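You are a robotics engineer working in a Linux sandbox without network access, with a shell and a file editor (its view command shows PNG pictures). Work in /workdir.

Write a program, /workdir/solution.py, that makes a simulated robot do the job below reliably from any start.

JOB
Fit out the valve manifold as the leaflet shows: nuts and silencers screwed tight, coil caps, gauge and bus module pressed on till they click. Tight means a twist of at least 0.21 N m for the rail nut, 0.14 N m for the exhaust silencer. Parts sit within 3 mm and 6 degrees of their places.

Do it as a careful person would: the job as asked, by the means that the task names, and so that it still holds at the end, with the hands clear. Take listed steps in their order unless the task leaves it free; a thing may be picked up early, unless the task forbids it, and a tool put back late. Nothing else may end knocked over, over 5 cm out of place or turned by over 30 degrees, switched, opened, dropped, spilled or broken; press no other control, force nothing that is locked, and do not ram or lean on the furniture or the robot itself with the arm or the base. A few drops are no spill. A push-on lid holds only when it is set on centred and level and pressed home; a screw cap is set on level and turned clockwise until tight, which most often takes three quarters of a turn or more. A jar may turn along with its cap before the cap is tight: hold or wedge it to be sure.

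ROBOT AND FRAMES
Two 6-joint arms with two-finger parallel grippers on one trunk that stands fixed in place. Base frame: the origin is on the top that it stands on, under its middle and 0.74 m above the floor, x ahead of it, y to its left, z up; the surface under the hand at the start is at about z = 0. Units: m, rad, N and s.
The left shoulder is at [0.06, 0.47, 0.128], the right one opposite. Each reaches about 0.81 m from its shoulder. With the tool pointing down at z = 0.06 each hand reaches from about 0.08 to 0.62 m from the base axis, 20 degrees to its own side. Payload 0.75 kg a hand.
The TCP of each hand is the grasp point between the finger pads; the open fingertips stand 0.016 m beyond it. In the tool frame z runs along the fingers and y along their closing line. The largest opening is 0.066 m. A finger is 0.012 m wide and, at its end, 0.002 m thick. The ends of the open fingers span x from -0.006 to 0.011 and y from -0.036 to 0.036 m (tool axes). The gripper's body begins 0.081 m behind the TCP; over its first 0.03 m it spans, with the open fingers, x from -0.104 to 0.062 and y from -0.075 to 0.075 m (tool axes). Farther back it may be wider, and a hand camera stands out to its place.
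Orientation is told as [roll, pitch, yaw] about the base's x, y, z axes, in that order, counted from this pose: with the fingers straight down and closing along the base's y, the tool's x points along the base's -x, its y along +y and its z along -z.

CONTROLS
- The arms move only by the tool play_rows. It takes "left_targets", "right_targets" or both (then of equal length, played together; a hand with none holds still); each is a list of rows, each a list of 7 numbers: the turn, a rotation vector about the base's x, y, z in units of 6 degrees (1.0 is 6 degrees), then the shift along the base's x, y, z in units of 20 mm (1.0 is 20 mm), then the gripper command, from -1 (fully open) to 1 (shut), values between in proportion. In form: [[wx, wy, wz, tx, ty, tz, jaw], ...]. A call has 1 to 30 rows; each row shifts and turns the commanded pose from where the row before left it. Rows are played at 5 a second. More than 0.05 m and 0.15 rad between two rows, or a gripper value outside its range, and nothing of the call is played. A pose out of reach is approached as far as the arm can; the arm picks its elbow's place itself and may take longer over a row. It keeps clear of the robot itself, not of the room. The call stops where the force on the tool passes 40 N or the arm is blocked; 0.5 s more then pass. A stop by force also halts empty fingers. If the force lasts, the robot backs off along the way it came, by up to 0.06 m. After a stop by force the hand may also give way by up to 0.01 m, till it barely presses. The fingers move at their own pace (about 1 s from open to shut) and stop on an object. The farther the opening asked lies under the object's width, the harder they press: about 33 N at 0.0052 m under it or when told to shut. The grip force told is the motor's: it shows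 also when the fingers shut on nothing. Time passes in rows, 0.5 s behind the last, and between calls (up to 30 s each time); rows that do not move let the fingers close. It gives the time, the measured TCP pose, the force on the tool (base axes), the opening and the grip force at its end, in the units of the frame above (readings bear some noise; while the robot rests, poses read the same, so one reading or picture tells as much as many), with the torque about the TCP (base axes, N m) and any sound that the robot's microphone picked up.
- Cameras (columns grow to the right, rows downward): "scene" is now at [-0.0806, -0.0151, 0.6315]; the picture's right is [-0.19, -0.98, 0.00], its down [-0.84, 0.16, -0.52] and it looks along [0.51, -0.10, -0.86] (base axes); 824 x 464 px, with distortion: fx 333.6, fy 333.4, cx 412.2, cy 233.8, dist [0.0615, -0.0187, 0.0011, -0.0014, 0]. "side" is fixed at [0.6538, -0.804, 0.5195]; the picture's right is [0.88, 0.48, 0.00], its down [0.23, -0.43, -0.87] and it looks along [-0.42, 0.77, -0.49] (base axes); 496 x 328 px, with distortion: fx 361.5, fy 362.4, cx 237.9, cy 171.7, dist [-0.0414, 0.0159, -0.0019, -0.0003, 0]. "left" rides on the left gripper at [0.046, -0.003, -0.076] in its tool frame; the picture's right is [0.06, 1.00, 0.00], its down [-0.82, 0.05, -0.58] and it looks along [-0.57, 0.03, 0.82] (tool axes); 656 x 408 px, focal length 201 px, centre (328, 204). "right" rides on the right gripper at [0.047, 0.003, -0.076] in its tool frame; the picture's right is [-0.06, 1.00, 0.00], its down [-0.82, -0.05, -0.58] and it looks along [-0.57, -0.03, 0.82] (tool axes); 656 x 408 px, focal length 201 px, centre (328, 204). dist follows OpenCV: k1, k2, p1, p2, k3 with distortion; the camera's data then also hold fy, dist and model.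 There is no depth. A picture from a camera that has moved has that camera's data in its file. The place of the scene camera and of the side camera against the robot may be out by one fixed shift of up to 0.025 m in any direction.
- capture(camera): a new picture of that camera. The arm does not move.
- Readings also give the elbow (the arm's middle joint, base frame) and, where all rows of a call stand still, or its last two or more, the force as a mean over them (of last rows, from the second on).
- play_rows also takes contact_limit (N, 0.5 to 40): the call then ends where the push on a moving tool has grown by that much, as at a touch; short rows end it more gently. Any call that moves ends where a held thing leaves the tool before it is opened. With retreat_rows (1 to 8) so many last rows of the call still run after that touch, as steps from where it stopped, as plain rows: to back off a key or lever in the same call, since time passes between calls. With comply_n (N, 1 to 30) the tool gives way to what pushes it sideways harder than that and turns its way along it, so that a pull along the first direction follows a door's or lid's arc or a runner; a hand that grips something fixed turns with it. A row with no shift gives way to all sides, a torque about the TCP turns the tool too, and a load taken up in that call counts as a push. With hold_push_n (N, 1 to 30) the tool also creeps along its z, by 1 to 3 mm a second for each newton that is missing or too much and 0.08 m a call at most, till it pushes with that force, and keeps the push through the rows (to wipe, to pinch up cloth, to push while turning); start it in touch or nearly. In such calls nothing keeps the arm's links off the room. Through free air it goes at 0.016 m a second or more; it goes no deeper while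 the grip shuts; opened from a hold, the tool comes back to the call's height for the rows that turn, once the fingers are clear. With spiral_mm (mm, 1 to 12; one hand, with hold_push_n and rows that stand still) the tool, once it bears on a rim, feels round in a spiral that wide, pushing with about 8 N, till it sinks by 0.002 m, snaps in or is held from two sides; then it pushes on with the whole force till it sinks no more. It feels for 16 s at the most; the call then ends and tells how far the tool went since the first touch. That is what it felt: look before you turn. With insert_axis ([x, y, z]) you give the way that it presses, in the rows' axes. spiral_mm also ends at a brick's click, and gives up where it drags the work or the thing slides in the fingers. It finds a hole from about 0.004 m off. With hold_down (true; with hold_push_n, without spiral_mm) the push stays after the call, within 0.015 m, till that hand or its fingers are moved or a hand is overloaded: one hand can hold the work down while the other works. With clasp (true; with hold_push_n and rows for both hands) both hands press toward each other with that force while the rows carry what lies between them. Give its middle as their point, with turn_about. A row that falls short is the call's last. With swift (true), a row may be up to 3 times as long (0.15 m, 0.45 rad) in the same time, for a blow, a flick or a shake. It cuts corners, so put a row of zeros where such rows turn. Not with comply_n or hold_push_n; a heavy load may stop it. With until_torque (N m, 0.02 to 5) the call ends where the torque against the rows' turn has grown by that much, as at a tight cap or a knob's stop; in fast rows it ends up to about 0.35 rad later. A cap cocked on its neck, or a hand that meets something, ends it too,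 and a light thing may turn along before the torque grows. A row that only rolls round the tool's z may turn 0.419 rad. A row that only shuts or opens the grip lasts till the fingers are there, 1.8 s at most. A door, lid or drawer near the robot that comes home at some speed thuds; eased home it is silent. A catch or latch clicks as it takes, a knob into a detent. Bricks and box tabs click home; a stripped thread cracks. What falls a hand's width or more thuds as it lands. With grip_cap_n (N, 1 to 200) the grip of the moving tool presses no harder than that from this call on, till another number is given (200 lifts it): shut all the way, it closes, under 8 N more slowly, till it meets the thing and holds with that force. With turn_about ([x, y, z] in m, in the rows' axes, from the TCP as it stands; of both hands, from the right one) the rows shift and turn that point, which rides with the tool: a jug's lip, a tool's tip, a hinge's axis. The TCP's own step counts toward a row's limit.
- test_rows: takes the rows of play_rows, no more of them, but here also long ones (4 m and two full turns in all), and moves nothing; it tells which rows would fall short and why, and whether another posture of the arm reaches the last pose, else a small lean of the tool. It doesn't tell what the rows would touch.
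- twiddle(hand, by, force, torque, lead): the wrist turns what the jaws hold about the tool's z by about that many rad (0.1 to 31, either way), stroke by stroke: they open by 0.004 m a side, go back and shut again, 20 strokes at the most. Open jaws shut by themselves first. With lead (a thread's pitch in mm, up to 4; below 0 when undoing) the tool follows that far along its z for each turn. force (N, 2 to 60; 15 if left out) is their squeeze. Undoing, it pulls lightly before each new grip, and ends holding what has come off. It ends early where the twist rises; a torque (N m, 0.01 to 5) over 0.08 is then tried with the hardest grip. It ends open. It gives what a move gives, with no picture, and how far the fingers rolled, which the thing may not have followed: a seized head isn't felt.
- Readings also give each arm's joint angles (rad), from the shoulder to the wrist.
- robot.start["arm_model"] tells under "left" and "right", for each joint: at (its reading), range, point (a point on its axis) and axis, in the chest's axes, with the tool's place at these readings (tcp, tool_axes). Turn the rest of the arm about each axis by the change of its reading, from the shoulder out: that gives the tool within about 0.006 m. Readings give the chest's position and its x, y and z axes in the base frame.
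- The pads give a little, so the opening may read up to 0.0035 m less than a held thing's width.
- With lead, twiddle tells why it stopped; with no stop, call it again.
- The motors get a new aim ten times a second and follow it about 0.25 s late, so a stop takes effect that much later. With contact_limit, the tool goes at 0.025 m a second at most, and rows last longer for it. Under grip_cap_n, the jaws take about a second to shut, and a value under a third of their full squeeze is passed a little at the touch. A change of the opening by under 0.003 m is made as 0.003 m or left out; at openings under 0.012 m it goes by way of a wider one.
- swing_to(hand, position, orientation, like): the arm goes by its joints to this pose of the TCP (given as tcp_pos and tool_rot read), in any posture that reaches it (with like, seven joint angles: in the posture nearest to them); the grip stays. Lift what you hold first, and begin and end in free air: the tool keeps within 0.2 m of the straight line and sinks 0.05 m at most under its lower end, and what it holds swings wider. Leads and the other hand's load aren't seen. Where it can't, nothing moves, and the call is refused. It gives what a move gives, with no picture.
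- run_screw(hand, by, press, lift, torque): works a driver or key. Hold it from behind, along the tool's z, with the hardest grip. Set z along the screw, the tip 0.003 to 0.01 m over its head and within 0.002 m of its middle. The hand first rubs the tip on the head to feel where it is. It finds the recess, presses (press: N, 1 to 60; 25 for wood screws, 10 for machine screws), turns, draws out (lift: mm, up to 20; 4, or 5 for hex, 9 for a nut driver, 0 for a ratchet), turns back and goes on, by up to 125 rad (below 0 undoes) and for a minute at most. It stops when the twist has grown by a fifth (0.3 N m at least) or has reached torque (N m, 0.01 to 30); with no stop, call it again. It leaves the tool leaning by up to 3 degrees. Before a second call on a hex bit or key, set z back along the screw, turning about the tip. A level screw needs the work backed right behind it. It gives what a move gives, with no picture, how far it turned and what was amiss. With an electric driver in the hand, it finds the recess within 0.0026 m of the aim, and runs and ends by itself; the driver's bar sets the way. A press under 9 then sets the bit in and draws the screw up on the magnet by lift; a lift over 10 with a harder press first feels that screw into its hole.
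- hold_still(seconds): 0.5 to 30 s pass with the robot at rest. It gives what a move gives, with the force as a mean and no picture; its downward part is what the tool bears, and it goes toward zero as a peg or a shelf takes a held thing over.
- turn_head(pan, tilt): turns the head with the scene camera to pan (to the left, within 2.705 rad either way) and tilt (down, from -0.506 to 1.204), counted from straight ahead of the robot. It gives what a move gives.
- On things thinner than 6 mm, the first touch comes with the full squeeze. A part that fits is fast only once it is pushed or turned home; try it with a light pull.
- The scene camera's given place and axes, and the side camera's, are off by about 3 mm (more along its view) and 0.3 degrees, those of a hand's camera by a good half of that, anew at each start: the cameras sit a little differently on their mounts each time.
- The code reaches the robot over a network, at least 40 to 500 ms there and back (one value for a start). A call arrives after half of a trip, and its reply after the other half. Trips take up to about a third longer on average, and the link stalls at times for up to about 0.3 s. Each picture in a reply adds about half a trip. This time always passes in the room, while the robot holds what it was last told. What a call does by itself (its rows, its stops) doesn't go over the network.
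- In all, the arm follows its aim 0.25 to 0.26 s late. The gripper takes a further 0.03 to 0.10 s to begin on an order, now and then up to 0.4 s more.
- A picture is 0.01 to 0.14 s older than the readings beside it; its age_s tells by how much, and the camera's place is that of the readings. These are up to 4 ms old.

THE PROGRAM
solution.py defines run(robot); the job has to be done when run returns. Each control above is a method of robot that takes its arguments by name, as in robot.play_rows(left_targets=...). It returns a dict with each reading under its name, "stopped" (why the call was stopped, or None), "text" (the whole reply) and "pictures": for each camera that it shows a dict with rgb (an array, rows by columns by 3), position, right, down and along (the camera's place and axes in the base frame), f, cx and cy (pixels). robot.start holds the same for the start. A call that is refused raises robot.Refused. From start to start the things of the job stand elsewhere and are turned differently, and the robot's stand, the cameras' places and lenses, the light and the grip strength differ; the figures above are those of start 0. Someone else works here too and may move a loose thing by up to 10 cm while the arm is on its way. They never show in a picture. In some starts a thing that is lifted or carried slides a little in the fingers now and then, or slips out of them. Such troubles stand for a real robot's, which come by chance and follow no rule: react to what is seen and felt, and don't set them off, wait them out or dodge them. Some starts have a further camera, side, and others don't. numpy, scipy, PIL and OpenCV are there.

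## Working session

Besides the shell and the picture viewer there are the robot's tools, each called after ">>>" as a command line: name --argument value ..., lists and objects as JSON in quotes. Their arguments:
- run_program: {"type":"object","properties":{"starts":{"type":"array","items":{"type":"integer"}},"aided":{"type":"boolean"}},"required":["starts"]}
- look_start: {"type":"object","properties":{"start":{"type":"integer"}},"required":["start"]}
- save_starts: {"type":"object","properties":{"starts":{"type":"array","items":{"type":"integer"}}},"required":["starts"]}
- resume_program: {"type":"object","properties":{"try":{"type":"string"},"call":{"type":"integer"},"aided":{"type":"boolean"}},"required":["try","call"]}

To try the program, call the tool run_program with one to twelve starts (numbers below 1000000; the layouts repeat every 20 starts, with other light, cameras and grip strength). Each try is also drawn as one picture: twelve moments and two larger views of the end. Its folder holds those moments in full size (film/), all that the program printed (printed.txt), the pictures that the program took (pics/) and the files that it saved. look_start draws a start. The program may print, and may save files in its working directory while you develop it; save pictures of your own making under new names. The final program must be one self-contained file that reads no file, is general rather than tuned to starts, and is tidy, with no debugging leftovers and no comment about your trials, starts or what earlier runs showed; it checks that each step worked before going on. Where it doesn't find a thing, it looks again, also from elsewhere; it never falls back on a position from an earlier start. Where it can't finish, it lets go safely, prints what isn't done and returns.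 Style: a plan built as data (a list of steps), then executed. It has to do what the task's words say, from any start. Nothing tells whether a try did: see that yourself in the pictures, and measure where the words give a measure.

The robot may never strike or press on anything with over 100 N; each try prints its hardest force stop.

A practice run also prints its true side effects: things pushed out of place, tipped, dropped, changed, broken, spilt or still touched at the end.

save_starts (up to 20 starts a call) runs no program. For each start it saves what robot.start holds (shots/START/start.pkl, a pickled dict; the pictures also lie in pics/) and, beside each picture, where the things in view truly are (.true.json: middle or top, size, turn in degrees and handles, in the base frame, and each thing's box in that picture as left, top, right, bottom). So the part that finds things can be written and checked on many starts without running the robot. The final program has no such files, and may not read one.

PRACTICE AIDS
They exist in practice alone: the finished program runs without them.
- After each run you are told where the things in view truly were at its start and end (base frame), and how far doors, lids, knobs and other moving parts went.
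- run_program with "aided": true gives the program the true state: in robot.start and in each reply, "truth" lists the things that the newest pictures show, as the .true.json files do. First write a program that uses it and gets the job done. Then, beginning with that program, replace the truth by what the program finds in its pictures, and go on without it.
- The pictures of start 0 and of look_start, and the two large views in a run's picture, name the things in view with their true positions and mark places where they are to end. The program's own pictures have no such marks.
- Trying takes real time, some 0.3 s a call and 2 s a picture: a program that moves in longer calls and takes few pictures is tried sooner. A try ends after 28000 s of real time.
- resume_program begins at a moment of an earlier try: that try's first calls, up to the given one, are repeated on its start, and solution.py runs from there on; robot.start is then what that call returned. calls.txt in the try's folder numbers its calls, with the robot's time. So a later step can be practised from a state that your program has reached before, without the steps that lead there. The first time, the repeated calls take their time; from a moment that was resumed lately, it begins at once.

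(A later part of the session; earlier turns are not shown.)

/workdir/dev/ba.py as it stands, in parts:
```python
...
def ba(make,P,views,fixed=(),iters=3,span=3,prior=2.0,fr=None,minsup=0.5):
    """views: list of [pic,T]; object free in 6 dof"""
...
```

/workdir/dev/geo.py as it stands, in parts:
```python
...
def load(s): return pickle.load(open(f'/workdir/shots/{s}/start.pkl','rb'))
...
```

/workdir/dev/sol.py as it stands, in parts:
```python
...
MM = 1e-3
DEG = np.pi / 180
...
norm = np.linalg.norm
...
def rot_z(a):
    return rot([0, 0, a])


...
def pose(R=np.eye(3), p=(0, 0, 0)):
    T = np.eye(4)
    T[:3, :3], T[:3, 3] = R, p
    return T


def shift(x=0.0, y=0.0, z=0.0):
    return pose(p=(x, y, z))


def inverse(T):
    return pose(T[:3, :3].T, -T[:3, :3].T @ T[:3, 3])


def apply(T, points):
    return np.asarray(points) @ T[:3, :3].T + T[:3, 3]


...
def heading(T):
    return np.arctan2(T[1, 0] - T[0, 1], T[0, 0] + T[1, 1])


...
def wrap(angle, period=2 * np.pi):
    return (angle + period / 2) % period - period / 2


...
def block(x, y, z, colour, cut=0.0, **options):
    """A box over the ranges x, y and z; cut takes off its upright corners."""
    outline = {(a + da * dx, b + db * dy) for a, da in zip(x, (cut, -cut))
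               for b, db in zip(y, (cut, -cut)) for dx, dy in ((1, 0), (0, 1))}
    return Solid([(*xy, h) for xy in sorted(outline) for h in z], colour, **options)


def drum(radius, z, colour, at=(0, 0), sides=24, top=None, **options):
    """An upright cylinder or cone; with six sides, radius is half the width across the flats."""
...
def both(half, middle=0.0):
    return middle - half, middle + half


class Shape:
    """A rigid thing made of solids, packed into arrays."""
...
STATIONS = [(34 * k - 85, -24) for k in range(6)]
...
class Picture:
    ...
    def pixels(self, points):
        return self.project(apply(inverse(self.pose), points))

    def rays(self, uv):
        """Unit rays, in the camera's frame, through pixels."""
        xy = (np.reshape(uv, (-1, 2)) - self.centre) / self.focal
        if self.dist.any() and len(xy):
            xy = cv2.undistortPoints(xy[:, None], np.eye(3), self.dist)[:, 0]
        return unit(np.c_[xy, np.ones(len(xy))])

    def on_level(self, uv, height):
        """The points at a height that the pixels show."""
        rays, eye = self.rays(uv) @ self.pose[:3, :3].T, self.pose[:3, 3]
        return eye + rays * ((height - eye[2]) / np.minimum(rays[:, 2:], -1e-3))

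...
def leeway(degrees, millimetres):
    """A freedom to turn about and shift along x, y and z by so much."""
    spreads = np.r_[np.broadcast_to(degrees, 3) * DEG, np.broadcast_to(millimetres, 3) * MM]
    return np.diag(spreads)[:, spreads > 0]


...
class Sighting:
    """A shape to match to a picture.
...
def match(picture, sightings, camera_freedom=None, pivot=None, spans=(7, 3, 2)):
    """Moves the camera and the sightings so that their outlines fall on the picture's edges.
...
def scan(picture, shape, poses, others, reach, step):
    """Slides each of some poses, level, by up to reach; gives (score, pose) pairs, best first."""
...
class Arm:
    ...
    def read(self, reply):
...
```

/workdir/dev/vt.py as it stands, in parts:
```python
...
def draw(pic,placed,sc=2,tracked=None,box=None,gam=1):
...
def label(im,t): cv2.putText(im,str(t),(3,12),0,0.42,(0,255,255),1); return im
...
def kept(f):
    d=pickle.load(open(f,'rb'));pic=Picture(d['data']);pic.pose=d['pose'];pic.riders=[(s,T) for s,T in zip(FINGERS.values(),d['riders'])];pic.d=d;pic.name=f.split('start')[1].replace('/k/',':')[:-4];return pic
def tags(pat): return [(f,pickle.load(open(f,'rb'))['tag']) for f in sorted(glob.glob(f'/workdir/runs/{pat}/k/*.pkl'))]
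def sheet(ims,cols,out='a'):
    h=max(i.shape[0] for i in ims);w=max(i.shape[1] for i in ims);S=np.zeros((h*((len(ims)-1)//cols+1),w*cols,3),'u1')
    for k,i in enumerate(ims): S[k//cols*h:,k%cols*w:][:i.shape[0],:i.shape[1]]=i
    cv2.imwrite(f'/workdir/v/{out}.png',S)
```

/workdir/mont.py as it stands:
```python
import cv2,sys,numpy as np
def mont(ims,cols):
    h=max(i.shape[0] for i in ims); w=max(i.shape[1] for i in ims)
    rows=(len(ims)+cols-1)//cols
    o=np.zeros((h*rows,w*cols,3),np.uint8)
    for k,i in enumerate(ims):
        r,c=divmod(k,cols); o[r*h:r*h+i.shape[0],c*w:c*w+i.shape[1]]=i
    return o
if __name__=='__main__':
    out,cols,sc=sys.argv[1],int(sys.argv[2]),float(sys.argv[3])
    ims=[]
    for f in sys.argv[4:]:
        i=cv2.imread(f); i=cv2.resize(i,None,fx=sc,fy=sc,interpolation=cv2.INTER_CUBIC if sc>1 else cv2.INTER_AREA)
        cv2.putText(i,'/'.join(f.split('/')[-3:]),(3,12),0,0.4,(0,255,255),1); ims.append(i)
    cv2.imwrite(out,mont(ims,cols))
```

View /workdir/v/a.png

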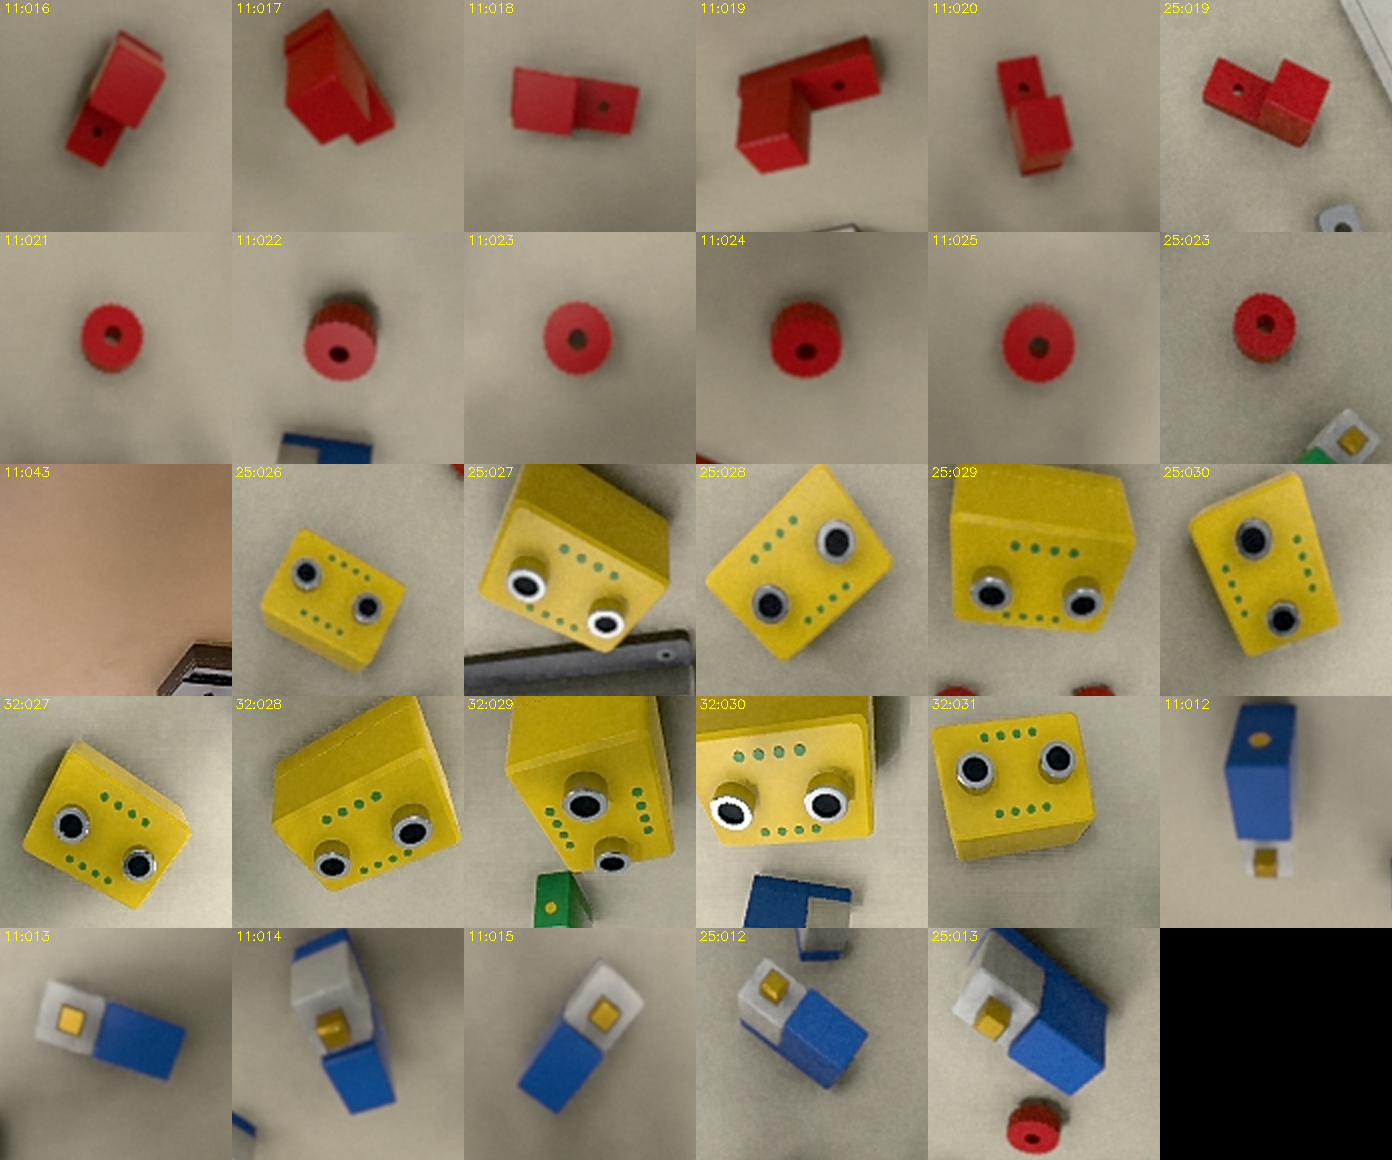

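View /workdir/v/b.png

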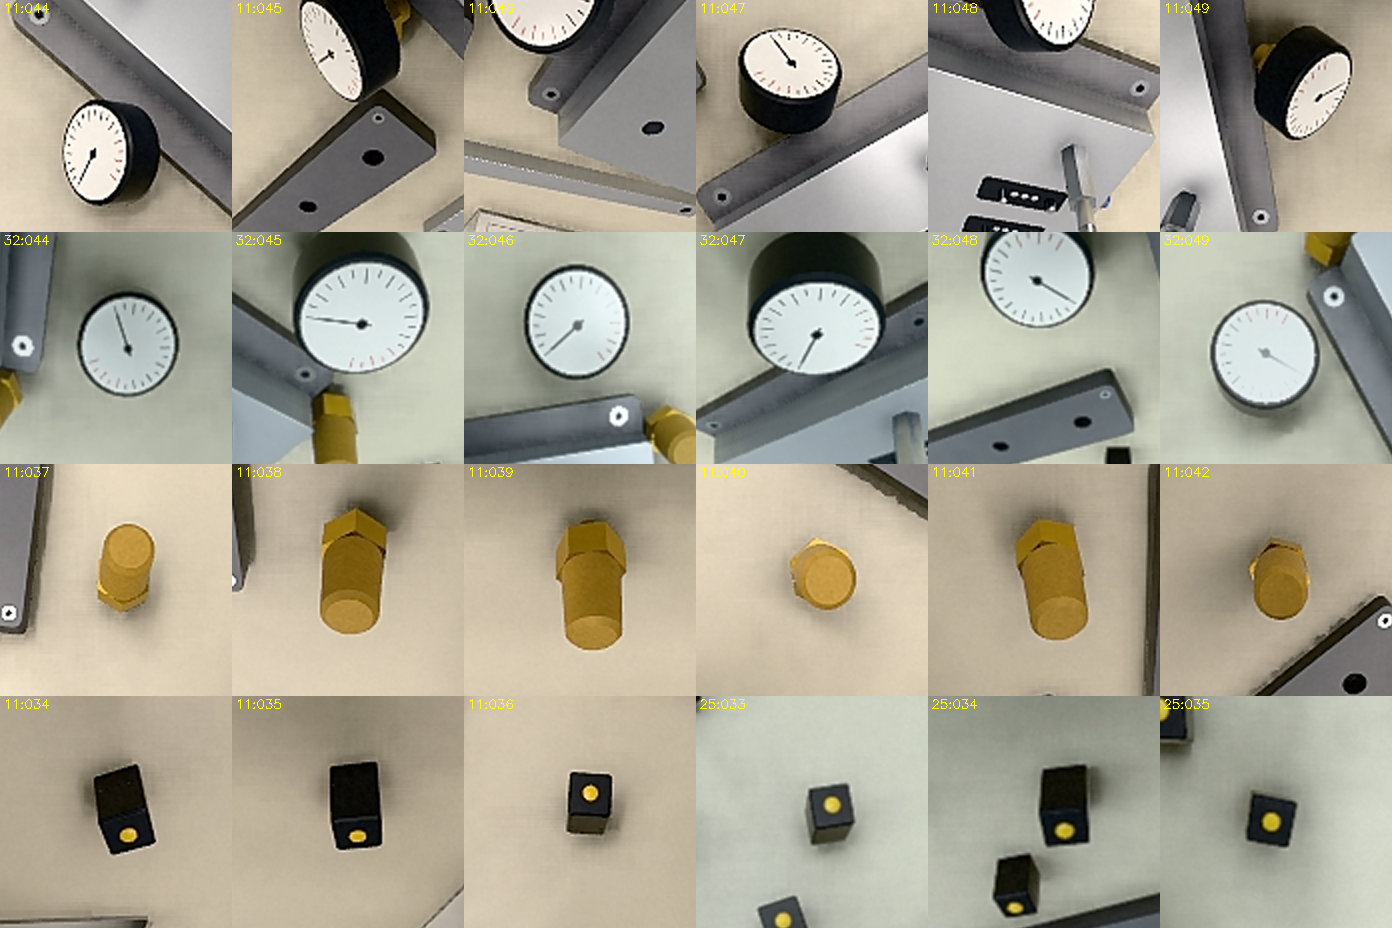

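```bash
cd /workdir/dev && cat > t12.py <<'E'
from ba import *
def valve(hw,hl,base,bw,b0,b1,bh,cw,c1,ch,sw,sy,top,col='blue'):
    return Shape(block(both(hw),both(hl),(0,base),col),block(both(bw),(b0,b1),(base,bh),col),block(both(cw),(b1+.3,c1),(base,ch),'white'),block(both(sw),both(sw,sy),(ch,top),'brass'))
def plate(hw,hl,base,bw,b0,b1,top,hy,hr):
    return Shape(block(both(hw),both(hl),(0,base),'red'),block(both(bw),(b0,b1),(base,top),'red'),drum(hr,(base,base+.05),'black',(0,hy),sides=8))
def nut(r,top,hr): return Shape(drum(r,(0,top),'red'),drum(hr,(top,top+.05),'black',sides=12))
def cap(hw,top,dr): return Shape(block(both(hw),both(hw),(0,top),'black'),drum(dr,(top,top+.5),'yellow',sides=12))
def sil(af,h0,h1,r,r2,h2,top,r3): return Shape(drum(4.5,(0,h0),'brass',sides=12),drum(af,(h0,h1),'brass',sides=6),drum(r,(h1,h2),'brass',top=r2),drum(r2-.02,(h2,top),'brass',top=r3))
def rail(hl,hw,top,hx,hr): return Shape(block(both(hl),both(hw),(0,top),'metal',spacing=3),*[drum(hr,(top,top+.05),'black',(s*hx,0),sides=12) for s in(-1,1)])
def bus(hl,hw,h,sx,sr,top,ir): return Shape(block(both(hl),both(hw),(0,h),'yellow',cut=1.5),*[d for s in(-1,1) for d in (drum(sr,(h,top),'yellow',(s*sx,0),sides=12,tracked=False),drum(sr,(top,top+.05),'metal',(s*sx,0),sides=12),drum(ir,(top,top+.15),'black',(s*sx,0),sides=12))])
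def gauge(r,h0,top,dr,af,h1): return Shape(drum(4.5,(0,h1),'brass',sides=12),drum(af,(h1,h0),'brass',sides=12),drum(r,(h0,top),'black'),drum(dr,(top,top+.1),'white'))
K={'blue valve':(valve,dict(hw=10,hl=26,base=9,bw=10,b0=-26,b1=4,bh=32,cw=10,c1=24,ch=28,sw=3.5,sy=14,top=38),('hw','hl','top')),
'blanking plate':(plate,dict(hw=10,hl=26,base=9,bw=10,b0=3,b1=24,top=34,hy=-12,hr=2.5),('hw','hl','top')),
'rail nut':(nut,dict(r=14,top=16,hr=4.5),('top',)),'coil cap':(cap,dict(hw=9,top=24,dr=3.5),('hw',)),
'exhaust silencer':(sil,dict(af=10,h0=10,h1=22,r=9.5,r2=9,h2=45,top=47,r3=7.5),('top',)),
'clamp rail':(rail,dict(hl=134,hw=9,top=12,hx=122,hr=5),('hl',)),
'bus':(bus,dict(hl=30,hw=22,h=38,sx=16,sr=6.5,top=47,ir=4.5),()),
'gauge':(gauge,dict(r=20,h0=24,top=44,dr=18.5,af=8,h1=10),())}
T=tags('008*')
import sys
ims=[]
for name in sys.argv[1:] or K:
    make,P,fixed=K[name];S=make(**P);V=[]
    for f,t in T:
        if t!=name: continue
        pic=kept(f);c=pic.on_level(np.array([328,130]),S.middle[2])[0]*[1,1,0]
        sc=[x for x,t in T if t=='scene' and x.split('/k/')[0]==f.split('/k/')[0]][0]
        tr=[t for t in pickle.load(open(sc,'rb'))['truth'] if t['name']==name]
        if tr:
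            t=min(tr,key=lambda t:norm(t['centre']-c));T0=pose(rot_z(t['yaw']*DEG),np.array(t['centre'])*[1,1,0]);poses=[T0]+([T0@pose(rot_z(30*DEG))] if 'sil' in name else [])
            r=scan(pic,S,poses,[],0.008,0.001)
        else:
            r=scan(pic,S,[pose(rot_z(a*DEG),c) for a in range(0,180 if name=='bus' else 1,10)],[],0.04,0.002);T0=np.eye(4)
        sg=Sighting(S,r[0][1],leeway((.2,.2,5),(5,5,.01)));match(pic,[sg])
        if sg.support>.3: V.append([pic,sg.pose,T0])
    print('==',name,len(V))
    ba(make,P,V,fixed,iters=4,prior=1.5,fr=leeway((.1,.1,5),(5,5,2 if name in('blue valve','blanking plate') else .01)),minsup=.3)
    S=make(**P)
    if tr: print(np.array([np.r_[wrap(heading(v[1])-heading(v[2]))/DEG,(v[1][:3,3]-v[2][:3,3])/MM,v[0].d['manifold'][2,3]/MM] for v in V]).T.round(1))
    for pic,Tp,_ in V[1:14:4][:3]:
        u=pic.pixels(apply(Tp,S.middle)).astype(int);ims.append(label(draw(pic,[(S,Tp)],2,box=(u[0]-58,u[1]-58,u[0]+58,u[1]+58)),pic.name))
sheet(ims,6)
E
python t12.py | grep -v '^it [012]'
```

```text
== blue valve 15
it 3 used 15 mad 0.287 max step 0.34
base=8.67(0.10), bw=9.86(0.03), b0=-26.14(0.07), b1=3.87(0.06), bh=33.62(0.10), cw=9.95(0.03), c1=25.74(0.06), ch=29.82(0.10), sw=4.23(0.03), sy=14.91(0.06)
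[[-0.4  0.2 -0.2 -0.6  0.6  0.5  0.2  1.   1.2  0.  -0.3 -0.2 -0.6 -0.3 -0.3]
 [-2.2 -1.6 -0.2 -1.1 -3.  -3.  -3.2 -3.2 -3.3  0.3  0.7  1.7  1.2  0.7  0.9]
 [ 1.1  1.2  1.6  1.3  6.   5.1  6.   6.9  6.   3.9  1.6  1.9  2.5  2.4  1.6]
 [ 0.1  1.4 -0.5 -0.4 -0.6 -2.  -0.1 -1.7 -0.7 -0.8  0.   0.   1.1 -0.   1.7]
 [-2.1 -2.  -2.  -2.  -2.6 -2.6 -2.6 -2.6 -2.6 -1.7 -1.8 -1.6 -1.8 -1.8 -1.8]]
== blanking plate 12
it 3 used 12 mad 0.332 max step 0.08
base=8.69(0.16), bw=10.37(0.06), b0=3.43(0.14), b1=24.00(0.13), hy=-12.03(0.91), hr=2.88(0.63)
[[ 0.1 -0.6 -0.  -0.2 -1.5  0.5  1.6  0.7  0.  -0.1 -3.   2.1]
 [-0.7  0.3 -0.9  1.6  0.1  2.1  3.3  1.9 -0.3  1.2  1.   0.4]
 [ 0.6  2.2 -3.  -0.3  1.8  6.8  5.1  7.  -0.1 -1.1  1.7  0.4]
 [ 0.3 -2.  -1.8 -1.8 -3.4 -3.7 -3.  -2.1 -2.4 -1.3  8.5  2.4]
 [-2.  -2.  -2.  -2.  -2.  -2.6 -2.5 -2.5 -1.9 -1.8 -1.8 -1.7]]
== rail nut 7
it 3 used 7 mad 0.236 max step 0.00
r=13.67(0.04), hr=3.91(0.10)
[[ 4.2 -0.3  1.5  0.7  3.  -0.4 -1.8]
 [-0.2 -0.5 -0.2 -0.9 -0.8 -0.4 -0.9]
 [ 1.   0.6  0.2  0.7  1.3  5.9  5.3]
 [-0.   0.  -0.   0.  -0.  -0.  -0. ]
 [-2.  -2.  -2.  -2.  -2.  -2.5 -2.5]]
== coil cap 13
it 3 used 13 mad 0.235 max step 0.01
top=24.69(0.12), dr=2.79(0.05)
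[[-0.7  0.2 -0.6 -0.7 -0.4  1.2 -1.2  1.3  0.8 -1.  -2.  -1.  -0.5]
 [-0.3  0.4 -0.5  5.1  5.3  5.3  5.1  5.3 -0.2  1.5  1.4  0.5  0.9]
 [ 0.7  0.6  0.6  4.2  4.2  4.7  4.3  4.   1.3  2.1  1.1  1.7  1.4]
 [-0.   0.  -0.  -0.  -0.  -0.  -0.  -0.  -0.  -0.  -0.  -0.  -0. ]
 [-1.9 -1.9 -1.9 -2.3 -2.5 -2.5 -2.5 -2.5 -1.7 -2.2 -2.1 -2.1 -2.1]]
== exhaust silencer 12
it 3 used 12 mad 0.207 max step 0.08
af=10.25(0.05), h0=10.61(0.19), h1=23.57(0.21), r=10.39(0.06), r2=9.34(0.03), h2=47.08(0.08), r3=9.41(0.03)
[[ -0.8  13.2  -1.5  15.9  12.7  36.2  -1.7 -12.8  15.    5.4  26.3  48.5]
 [  0.2  -0.6  -1.5  -0.    0.2   0.1   3.3   1.4  -0.6   1.4   1.8   1.4]
 [  0.4   3.2   1.2   1.3   0.4   1.3   2.9   1.5   2.4   1.5   1.1   2.1]
 [  0.    0.    0.    0.    0.    0.    0.    0.    0.    0.    0.    0. ]
 [ -1.9  -1.9  -1.9  -1.9  -1.9  -2.   -2.5  -2.1  -2.1  -2.1  -2.1  -2.1]]
== clamp rail 5
it 3 used 5 mad 0.141 max step 0.09
hw=9.00(0.03), top=11.69(0.06), hx=122.83(0.11), hr=4.28(0.08)
[[ 0.1 -0.1 -0.1  0.7  0.4]
 [-0.3 -0.2 -0.2  1.6  1.5]
 [ 1.9  1.6  0.6  5.2  0.3]
 [-0.  -0.   0.  -0.   0. ]
 [-2.1 -2.  -1.9 -2.5 -1.7]]
== bus 10
it 3 used 10 mad 0.581 max step 0.17
hl=29.26(0.04), hw=21.67(0.05), h=37.60(0.12), sx=16.14(0.04), sr=6.18(0.03), top=47.23(0.10), ir=3.84(0.05)
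== gauge 9
it 3 used 8 mad 0.245 max step 1.18
r=20.20(0.06), h0=21.81(0.44), top=40.73(0.32), dr=18.54(0.06), af=8.00(1.36), h1=8.99(1.39)
```

View /workdir/v/a.png

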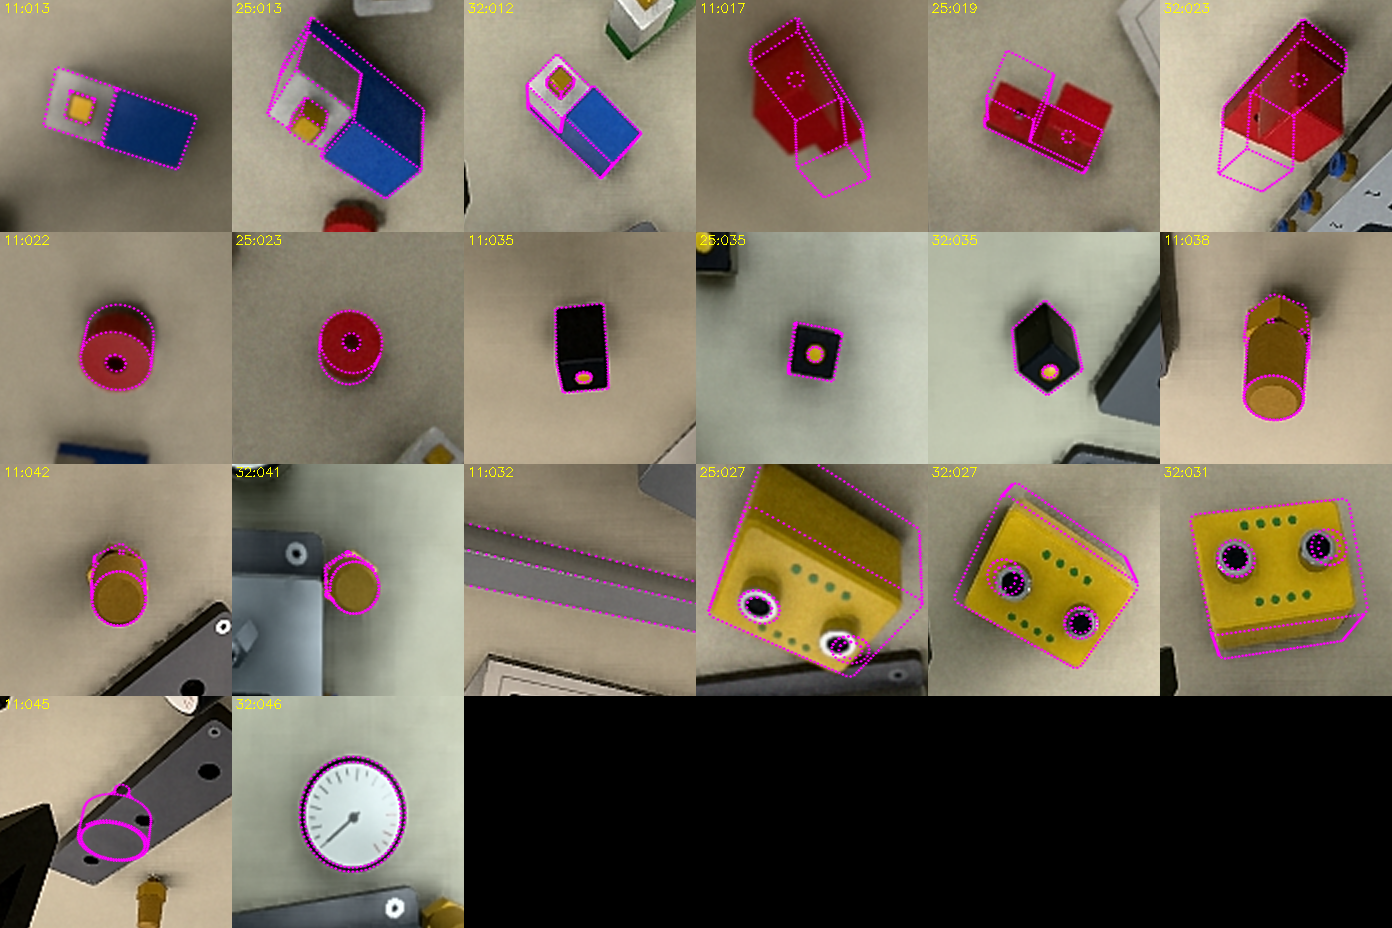

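```bash
cd /workdir/dev && python - <<'E'
from vt import *
ims=[]
for f,t in tags('00[78]*'):
    if t=='leaflet': pic=kept(f);ims.append(label(draw(pic,None,1),pic.name))
sheet(ims[:6],2)
E
ls ../runs/003_start0/pics/*.png ../runs/002_start9/pics/*.png | head -30; grep -hE "^left|^right|look" ../runs/008_start25/log.txt | head -14 | cut -c1-170
```

```text
../runs/002_start9/pics/000_left.png
../runs/002_start9/pics/000_right.png
../runs/002_start9/pics/000_scene.png
../runs/002_start9/pics/000_side.png
../runs/003_start0/pics/000_left.png
../runs/003_start0/pics/000_right.png
../runs/003_start0/pics/000_scene.png
../runs/003_start0/pics/000_side.png
../runs/003_start0/pics/004_scene.png
../runs/003_start0/pics/008_right.png
../runs/003_start0/pics/011_right.png
../runs/003_start0/pics/013_right.png
../runs/003_start0/pics/016_right.png
../runs/003_start0/pics/018_right.png
../runs/003_start0/pics/020_right.png
../runs/003_start0/pics/023_right.png
../runs/003_start0/pics/025_right.png
../runs/003_start0/pics/027_right.png
../runs/003_start0/pics/030_right.png
../runs/003_start0/pics/032_right.png
../runs/003_start0/pics/034_right.png
../runs/003_start0/pics/036_right.png
../runs/003_start0/pics/039_right.png
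../runs/003_start0/pics/041_right.png
../runs/003_start0/pics/045_left.png
../runs/003_start0/pics/048_left.png
../runs/003_start0/pics/050_left.png
../runs/003_start0/pics/052_left.png
../runs/003_start0/pics/054_left.png
../runs/003_start0/pics/057_left.png
 look 1 cal spread 18.5 sup 0.98 ext 632 innov [3.8 0.3 0.2] [-2.2  1.3  6.2]
 look 2 cal spread 1.9 sup 0.98 ext 377 innov [-0.1 -0.2  0.1] [-0.6 -2.5 -0.5]
 look 3 cal spread 1.5 sup 0.96 ext 574 innov [ 0.3  0.1 -0.2] [-0.1 -1.5 -0.2]
 look 4 cal spread 1.1 sup 0.96 ext 527 innov [-0.3  0.1  0.2] [-0.3 -0.   0.1]
 look 5 cal spread 0.7 sup 0.98 ext 702 innov [-0.1  0.2  0. ] [ 0.3 -0.4 -0.1]
right q [-0.8  0.  -0.2  1.6 -2.9 -1.1] base [ 1.1  4.2 -0.8 -0.3 -0.2  1.7] sag [-0.9  0.4 -0.2 -1.1] mount [-0.4  3.4  2.2  0.4  1.1  0.1] M [301.2 100.   -1.7]
 look 6 cal spread 15.3 sup 0.99 ext 733 innov [ 3.3 -1.8 -1.1] [18.   2.1 -1.8]
 look 7 cal spread 1.8 sup 1.00 ext 423 innov [-0.3  0.3 -0. ] [ 1.5 -0.5  0.2]
 look 8 cal spread 1.2 sup 0.98 ext 724 innov [ 0.  -0.  -0.1] [1.4 1.4 1. ]
 look 9 cal spread 1.1 sup 0.99 ext 551 innov [0.1 0.1 0. ] [-0.   0.8 -0.3]
 look 10 cal spread 0.7 sup 0.96 ext 635 innov [ 0.2 -0.1 -0.1] [ 0.2 -0.5  0.6]
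left q [-0.   0.1  0.4  3.2  0.6 -0. ] base [ 3.6 -2.6 -0.   2.  -1.4  1. ] sag [-0.8  2.   0.3  0.3] mount [ 1.5  1.8  1.4 -0.5 -0.4 -0.6] M [291.4 105.4  -2.6]
 look 12 blue valve spread 1.3 sup 0.75 ext 26 innov [-0.  -0.2 -0.2] [ 0.1 -0.3  0.1]
 look 13 blue valve spread 1.6 sup 0.72 ext 103 innov [ 0.1 -0.   0.1] [2.3 3.3 1.1]
```

View /workdir/v/a.png

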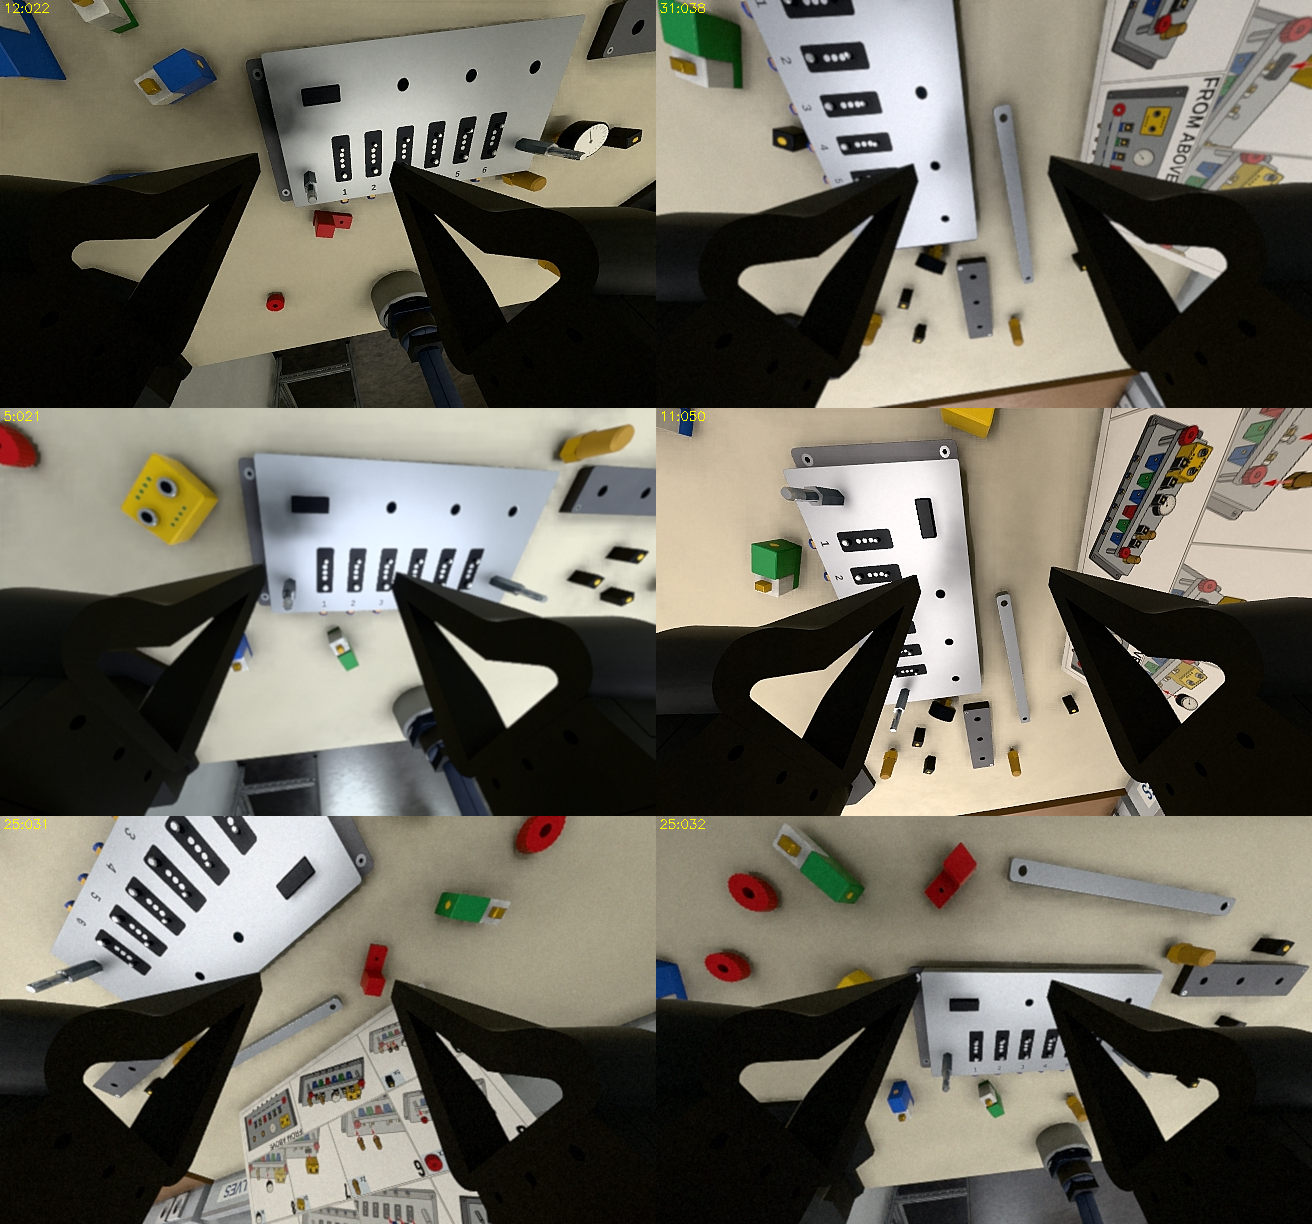

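```bash
cd /workdir && python mont.py v/a.png 6 0.33 runs/003_start0/pics/0[0-9][1-9]_{right,left}.png runs/003_start0/pics/0[1-9]0_{right,left}.png
```

```text
(no output)
```

View /workdir/v/a.png

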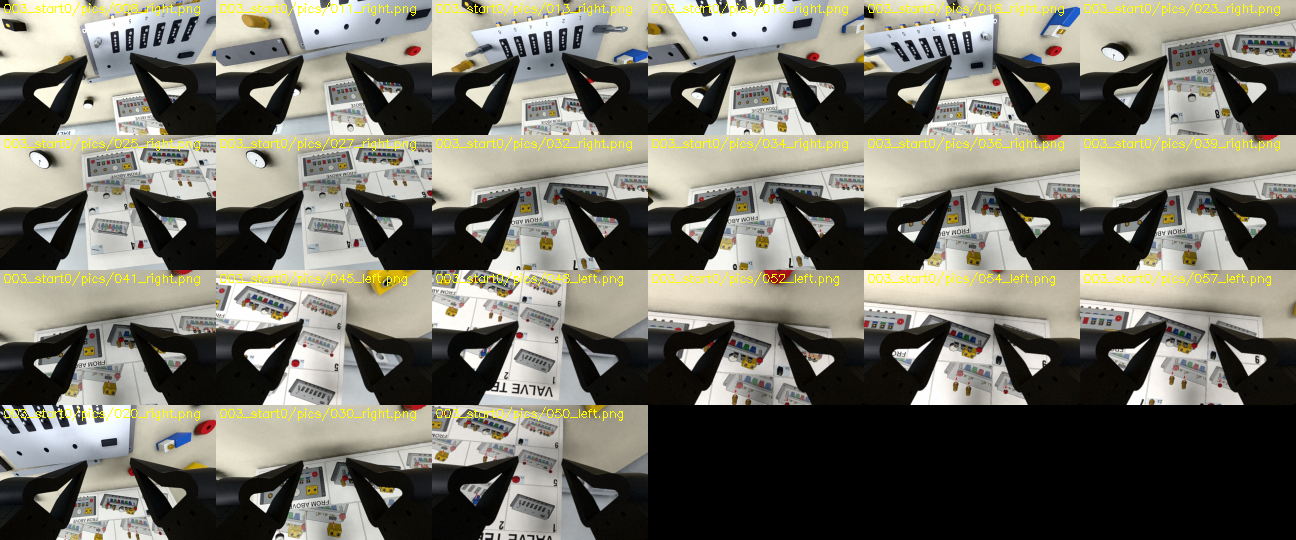

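```bash
cd /workdir && python - <<'E'
import cv2,numpy as np
def c(f,b,s,r=True):
    im=cv2.imread(f)[b[1]:b[3],b[0]:b[2]];im=cv2.resize(im,None,fx=s,fy=s,interpolation=cv2.INTER_CUBIC);return im[::-1,::-1] if r else im
P='runs/003_start0/pics/'
A=[c(P+'023_right.png',(250,105,470,225),3),c(P+'054_left.png',(230,120,450,240),3),c(P+'004_scene.png',(300,25,410,85),6,0),c(P+'045_left.png',(10,20,230,140),3)]
cv2.imwrite('v/a.png',np.vstack([np.hstack(A[:2]),np.hstack(A[2:])]))
E
```

```text
(no output)
```

View /workdir/v/a.png

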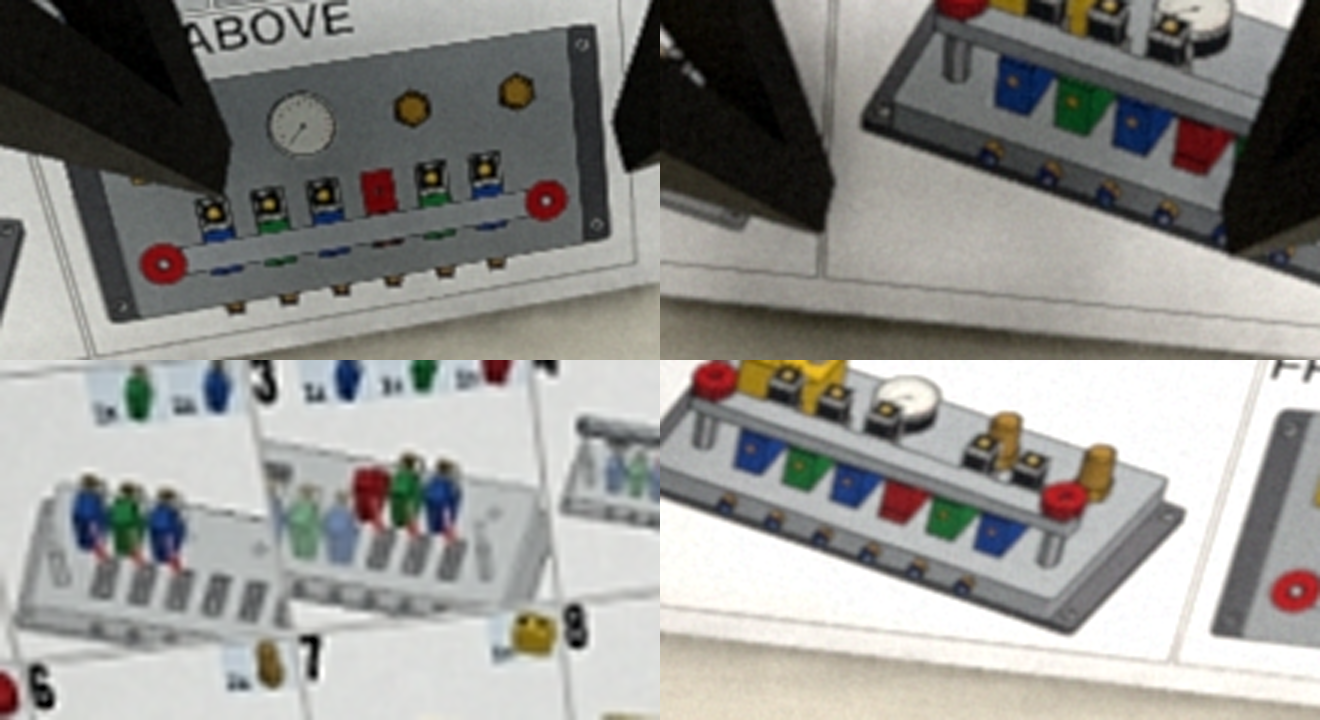

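```bash
cd /workdir/dev && python - <<'E'
s=open('t12.py').read()
s=s.replace("b0=3,b1=24,top=34,hy=-12","b0=-24,b1=-3,top=34,hy=11").replace("hl=30,hw=22,h=38,sx=16,sr=6.5,top=47,ir=4.5","hl=27,hw=20,h=36,sx=15,sr=6,top=45,ir=4")
s=s.replace("af=10,h0=10,h1=22,r=9.5,r2=9,h2=45,top=47,r3=7.5),('top',)","af=11,h0=10,h1=21,r=10,r2=9.5,h2=45,top=47,r3=8.3),('top','h2')").replace("[T0]+([T0@pose(rot_z(30*DEG))] if 'sil' in name else [])","[T0@pose(rot_z(float(os.environ.get('A',0))*DEG))] if 'sil' in name else [T0]").replace("import sys","import sys,os")
s=s.replace("if sg.support>.3:","if sg.support>(.6 if name=='gauge' else .3):").replace("iters=4","iters=6").replace("V[1:14:4][:3]","V[::max(1,len(V)//6)][:6]")
open('t12.py','w').write(s)
E
A=30 python t12.py 'exhaust silencer' | grep -v '^it [0-4]' | head -4;  python t12.py 'blanking plate' 'exhaust silencer' bus gauge| grep -v '^it [0-4]' | grep -v '^ \['
```

```text
== exhaust silencer 12
it 5 used 12 mad 0.177 max step 0.03
af=10.87(0.04), h0=8.89(0.18), h1=21.05(0.18), r=10.59(0.06), r2=9.57(0.02), r3=7.96(0.13)
[[58.7 -0.2  0.4 60.2 60.  59.7  0.9 22.5 61.5  0.4  1.4 50.2]
== blanking plate 12
it 5 used 12 mad 0.265 max step 0.01
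base=8.70(0.10), bw=9.82(0.03), b0=-24.08(0.07), b1=-2.56(0.08), hy=11.90(0.15), hr=2.39(0.10)
[[ 0.2 -0.6  0.2 -0.3 -1.   0.4  1.3  0.4 -0.2  0.2 -1.8 -0.4]
== exhaust silencer 12
it 5 used 12 mad 0.171 max step 0.03
af=10.88(0.04), h0=8.91(0.18), h1=21.03(0.18), r=10.59(0.06), r2=9.57(0.02), r3=7.94(0.13)
[[-1.1 -0.4 -0.3 -0.   0.  -0.4  0.9  3.1  1.5  0.3  1.5  2.3]
== bus 10
it 5 used 10 mad 0.241 max step 0.01
hl=27.05(0.03), hw=20.24(0.03), h=36.16(0.09), sx=14.56(0.02), sr=6.26(0.02), top=44.46(0.08), ir=4.08(0.05)
== gauge 3
it 5 used 3 mad 0.079 max step 0.39
r=19.80(0.14), h0=27.49(1.16), top=44.99(1.00), dr=17.97(0.13), af=8.00(1.50), h1=10.00(1.50)
```

View /workdir/v/a.png

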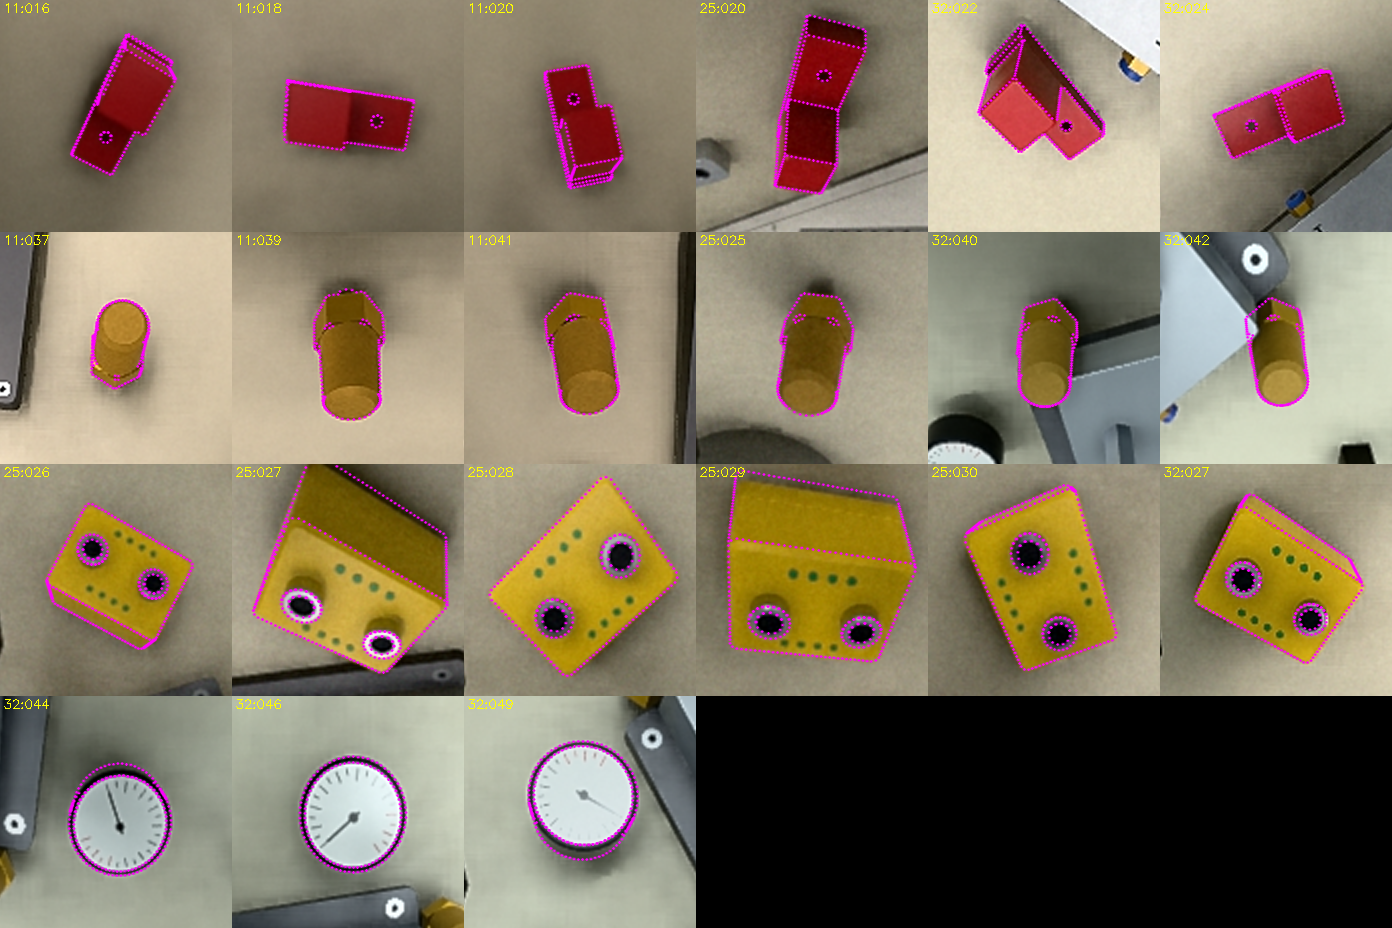

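```bash
cd /workdir/dev && cat >> vt.py <<'E'
def tri(obs):
    A=0;b=0
    for pic,uv in obs:
        d=pic.pose[:3,:3]@pic.rays(np.array(uv,float))[0];P=np.eye(3)-np.outer(d,d);A=A+P;b=b+P@pic.pose[:3,3]
    p=np.linalg.solve(A,b);return p,[round(norm(pic.pixels(p)-uv),1) for pic,uv in obs]
E
cat > t13.py <<'E'
from ba import *
def gauge(r,h0,top,dr,af,h1,sr): return Shape(drum(sr,(0,h1),'brass',sides=12),drum(af,(h1,h0),'brass',sides=12),drum(r,(h0,top-1),'black'),drum(dr,(top-1,top),'white'))
V=[]
for s,o in ((32,{44:(128,117),45:(130,92),46:(114,93),47:(121,102),48:(109,48),49:(105,121)}),(11,{44:(93,154),45:(98,54),47:(96,63),49:(160,98)})):
    obs=[(kept(f'../runs/008_start{s}/k/{n:03d}.pkl'),np.array(uv)/2+[269.75,71.75]) for n,uv in o.items()];p,e=tri(obs);print(p*1e3,e)
    V+=[[pic,shift(p[0],p[1])] for pic,_ in obs]
M=V[-1][0].d['manifold']
for n in (35,36): pic=kept(f'../runs/007_start31/k/{n:03d}.pkl');V.append([pic,pic.d['manifold']@inverse(M)@shift(p[0],p[1])])
P=dict(r=20,h0=p[2]*1e3-20,top=p[2]*1e3,dr=18.3,af=8,h1=12,sr=4.5)
ba(gauge,P,V,(),iters=6,fr=leeway((.1,.1,.1),(2,2,.01)),minsup=.2);S=gauge(**P);ims=[]
for pic,Tp in V:
    u=pic.pixels(apply(Tp,S.middle)).astype(int);ims.append(label(draw(pic,[(S,Tp)],2,box=(u[0]-58,u[1]-58,u[0]+58,u[1]+58)),pic.name))
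def man(hx,y0,y1,fx,fy0,fy1,fh,gw,gl,sy,cx,cy,cl,cw,ch,p0,p1,p2,py,pr,sx,sv,sh,st,sr,D=28):
    s=[block(both(hx),(y0,y1),(fh,D),'metal',spacing=4),block(both(fx),(fy0,fy1),(0,fh),'slate',cut=3,spacing=4),block(both(cl,cx),both(cw,cy),(D,D+ch),'black')]
    for x,y in STATIONS: s+=[block(both(gw,x),both(gl,sy),(D,D+.4),'black',cut=1.2,spacing=2.5),block(both(5, x), (-86, -72), (12, 24), "brass", tracked=False)]
    for k in(-1,1): s+=[drum(6,(D,D+sh),'metal',(k*sx,sv),sides=6,tracked=False),drum(sr,(D+sh,D+st),'metal',(k*sx,sv),sides=12)]
    return Shape(*s,*[drum(pr,(D,D+.05),'black',(x,py),sides=16) for x in(p0,p1,p2)])
V=[[p,p.d['manifold']@shift(z=0.002)] for p in [kept(f) for f,t in tags('00[78]*') if t=='cal']]
P=dict(hx=145,y0=-72,y1=74,fx=164,fy0=-72,fy1=74,fh=6,gw=9.1,gl=24.55,sy=-24,cx=-100,cy=38,cl=16.8,cw=6.8,ch=7.5,p0=-22,p1=45,p2=110,py=38,pr=5.25,sx=122,sv=-37,sh=31.5,st=58,sr=4)
ba(man,P,V,('sy','sh'),iters=2,fr=leeway(.3,1))
sheet(ims,6)
pic,T=V[33];pic2,T2=V[41];sheet([draw(pic,[(man(**P),T)],2.2,box=(20,0,640,230)),draw(pic2,[(man(**P),T2)],2.2,box=(20,0,640,230))],1,'b')
E
python t13.py | grep -v '^it [0-4]'
```

```text
[ 246.2  -198.81   37.8 ] [np.float64(0.3), np.float64(0.1), np.float64(0.5), np.float64(0.8), np.float64(0.2), np.float64(0.7)]
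[ 340.24 -288.2    26.97] [np.float64(0.6), np.float64(0.1), np.float64(0.4), np.float64(0.6)]
it 5 used 12 mad 0.742 max step 1.14
r=21.83(0.10), h0=5.28(0.74), top=24.51(0.62), dr=19.69(0.09), af=8.00(2.00), h1=12.00(2.00), sr=4.50(2.00)
hx=144.94(0.02), y0=-71.88(0.01), y1=73.91(0.02), fx=163.30(0.04), fy0=-71.89(0.03), fy1=74.04(0.07), fh=7.54(0.10), gw=9.19(0.01), gl=24.66(0.01), cx=-100.07(0.03), cy=38.03(0.02), cl=16.80(0.03), cw=6.86(0.02), ch=7.71(0.06), p0=-21.98(0.03), p1=45.02(0.03), p2=110.03(0.03), py=37.95(0.02), pr=5.31(0.01), sx=122.00(0.03), sv=-37.01(0.02), st=57.49(0.05), sr=3.82(0.01)
```

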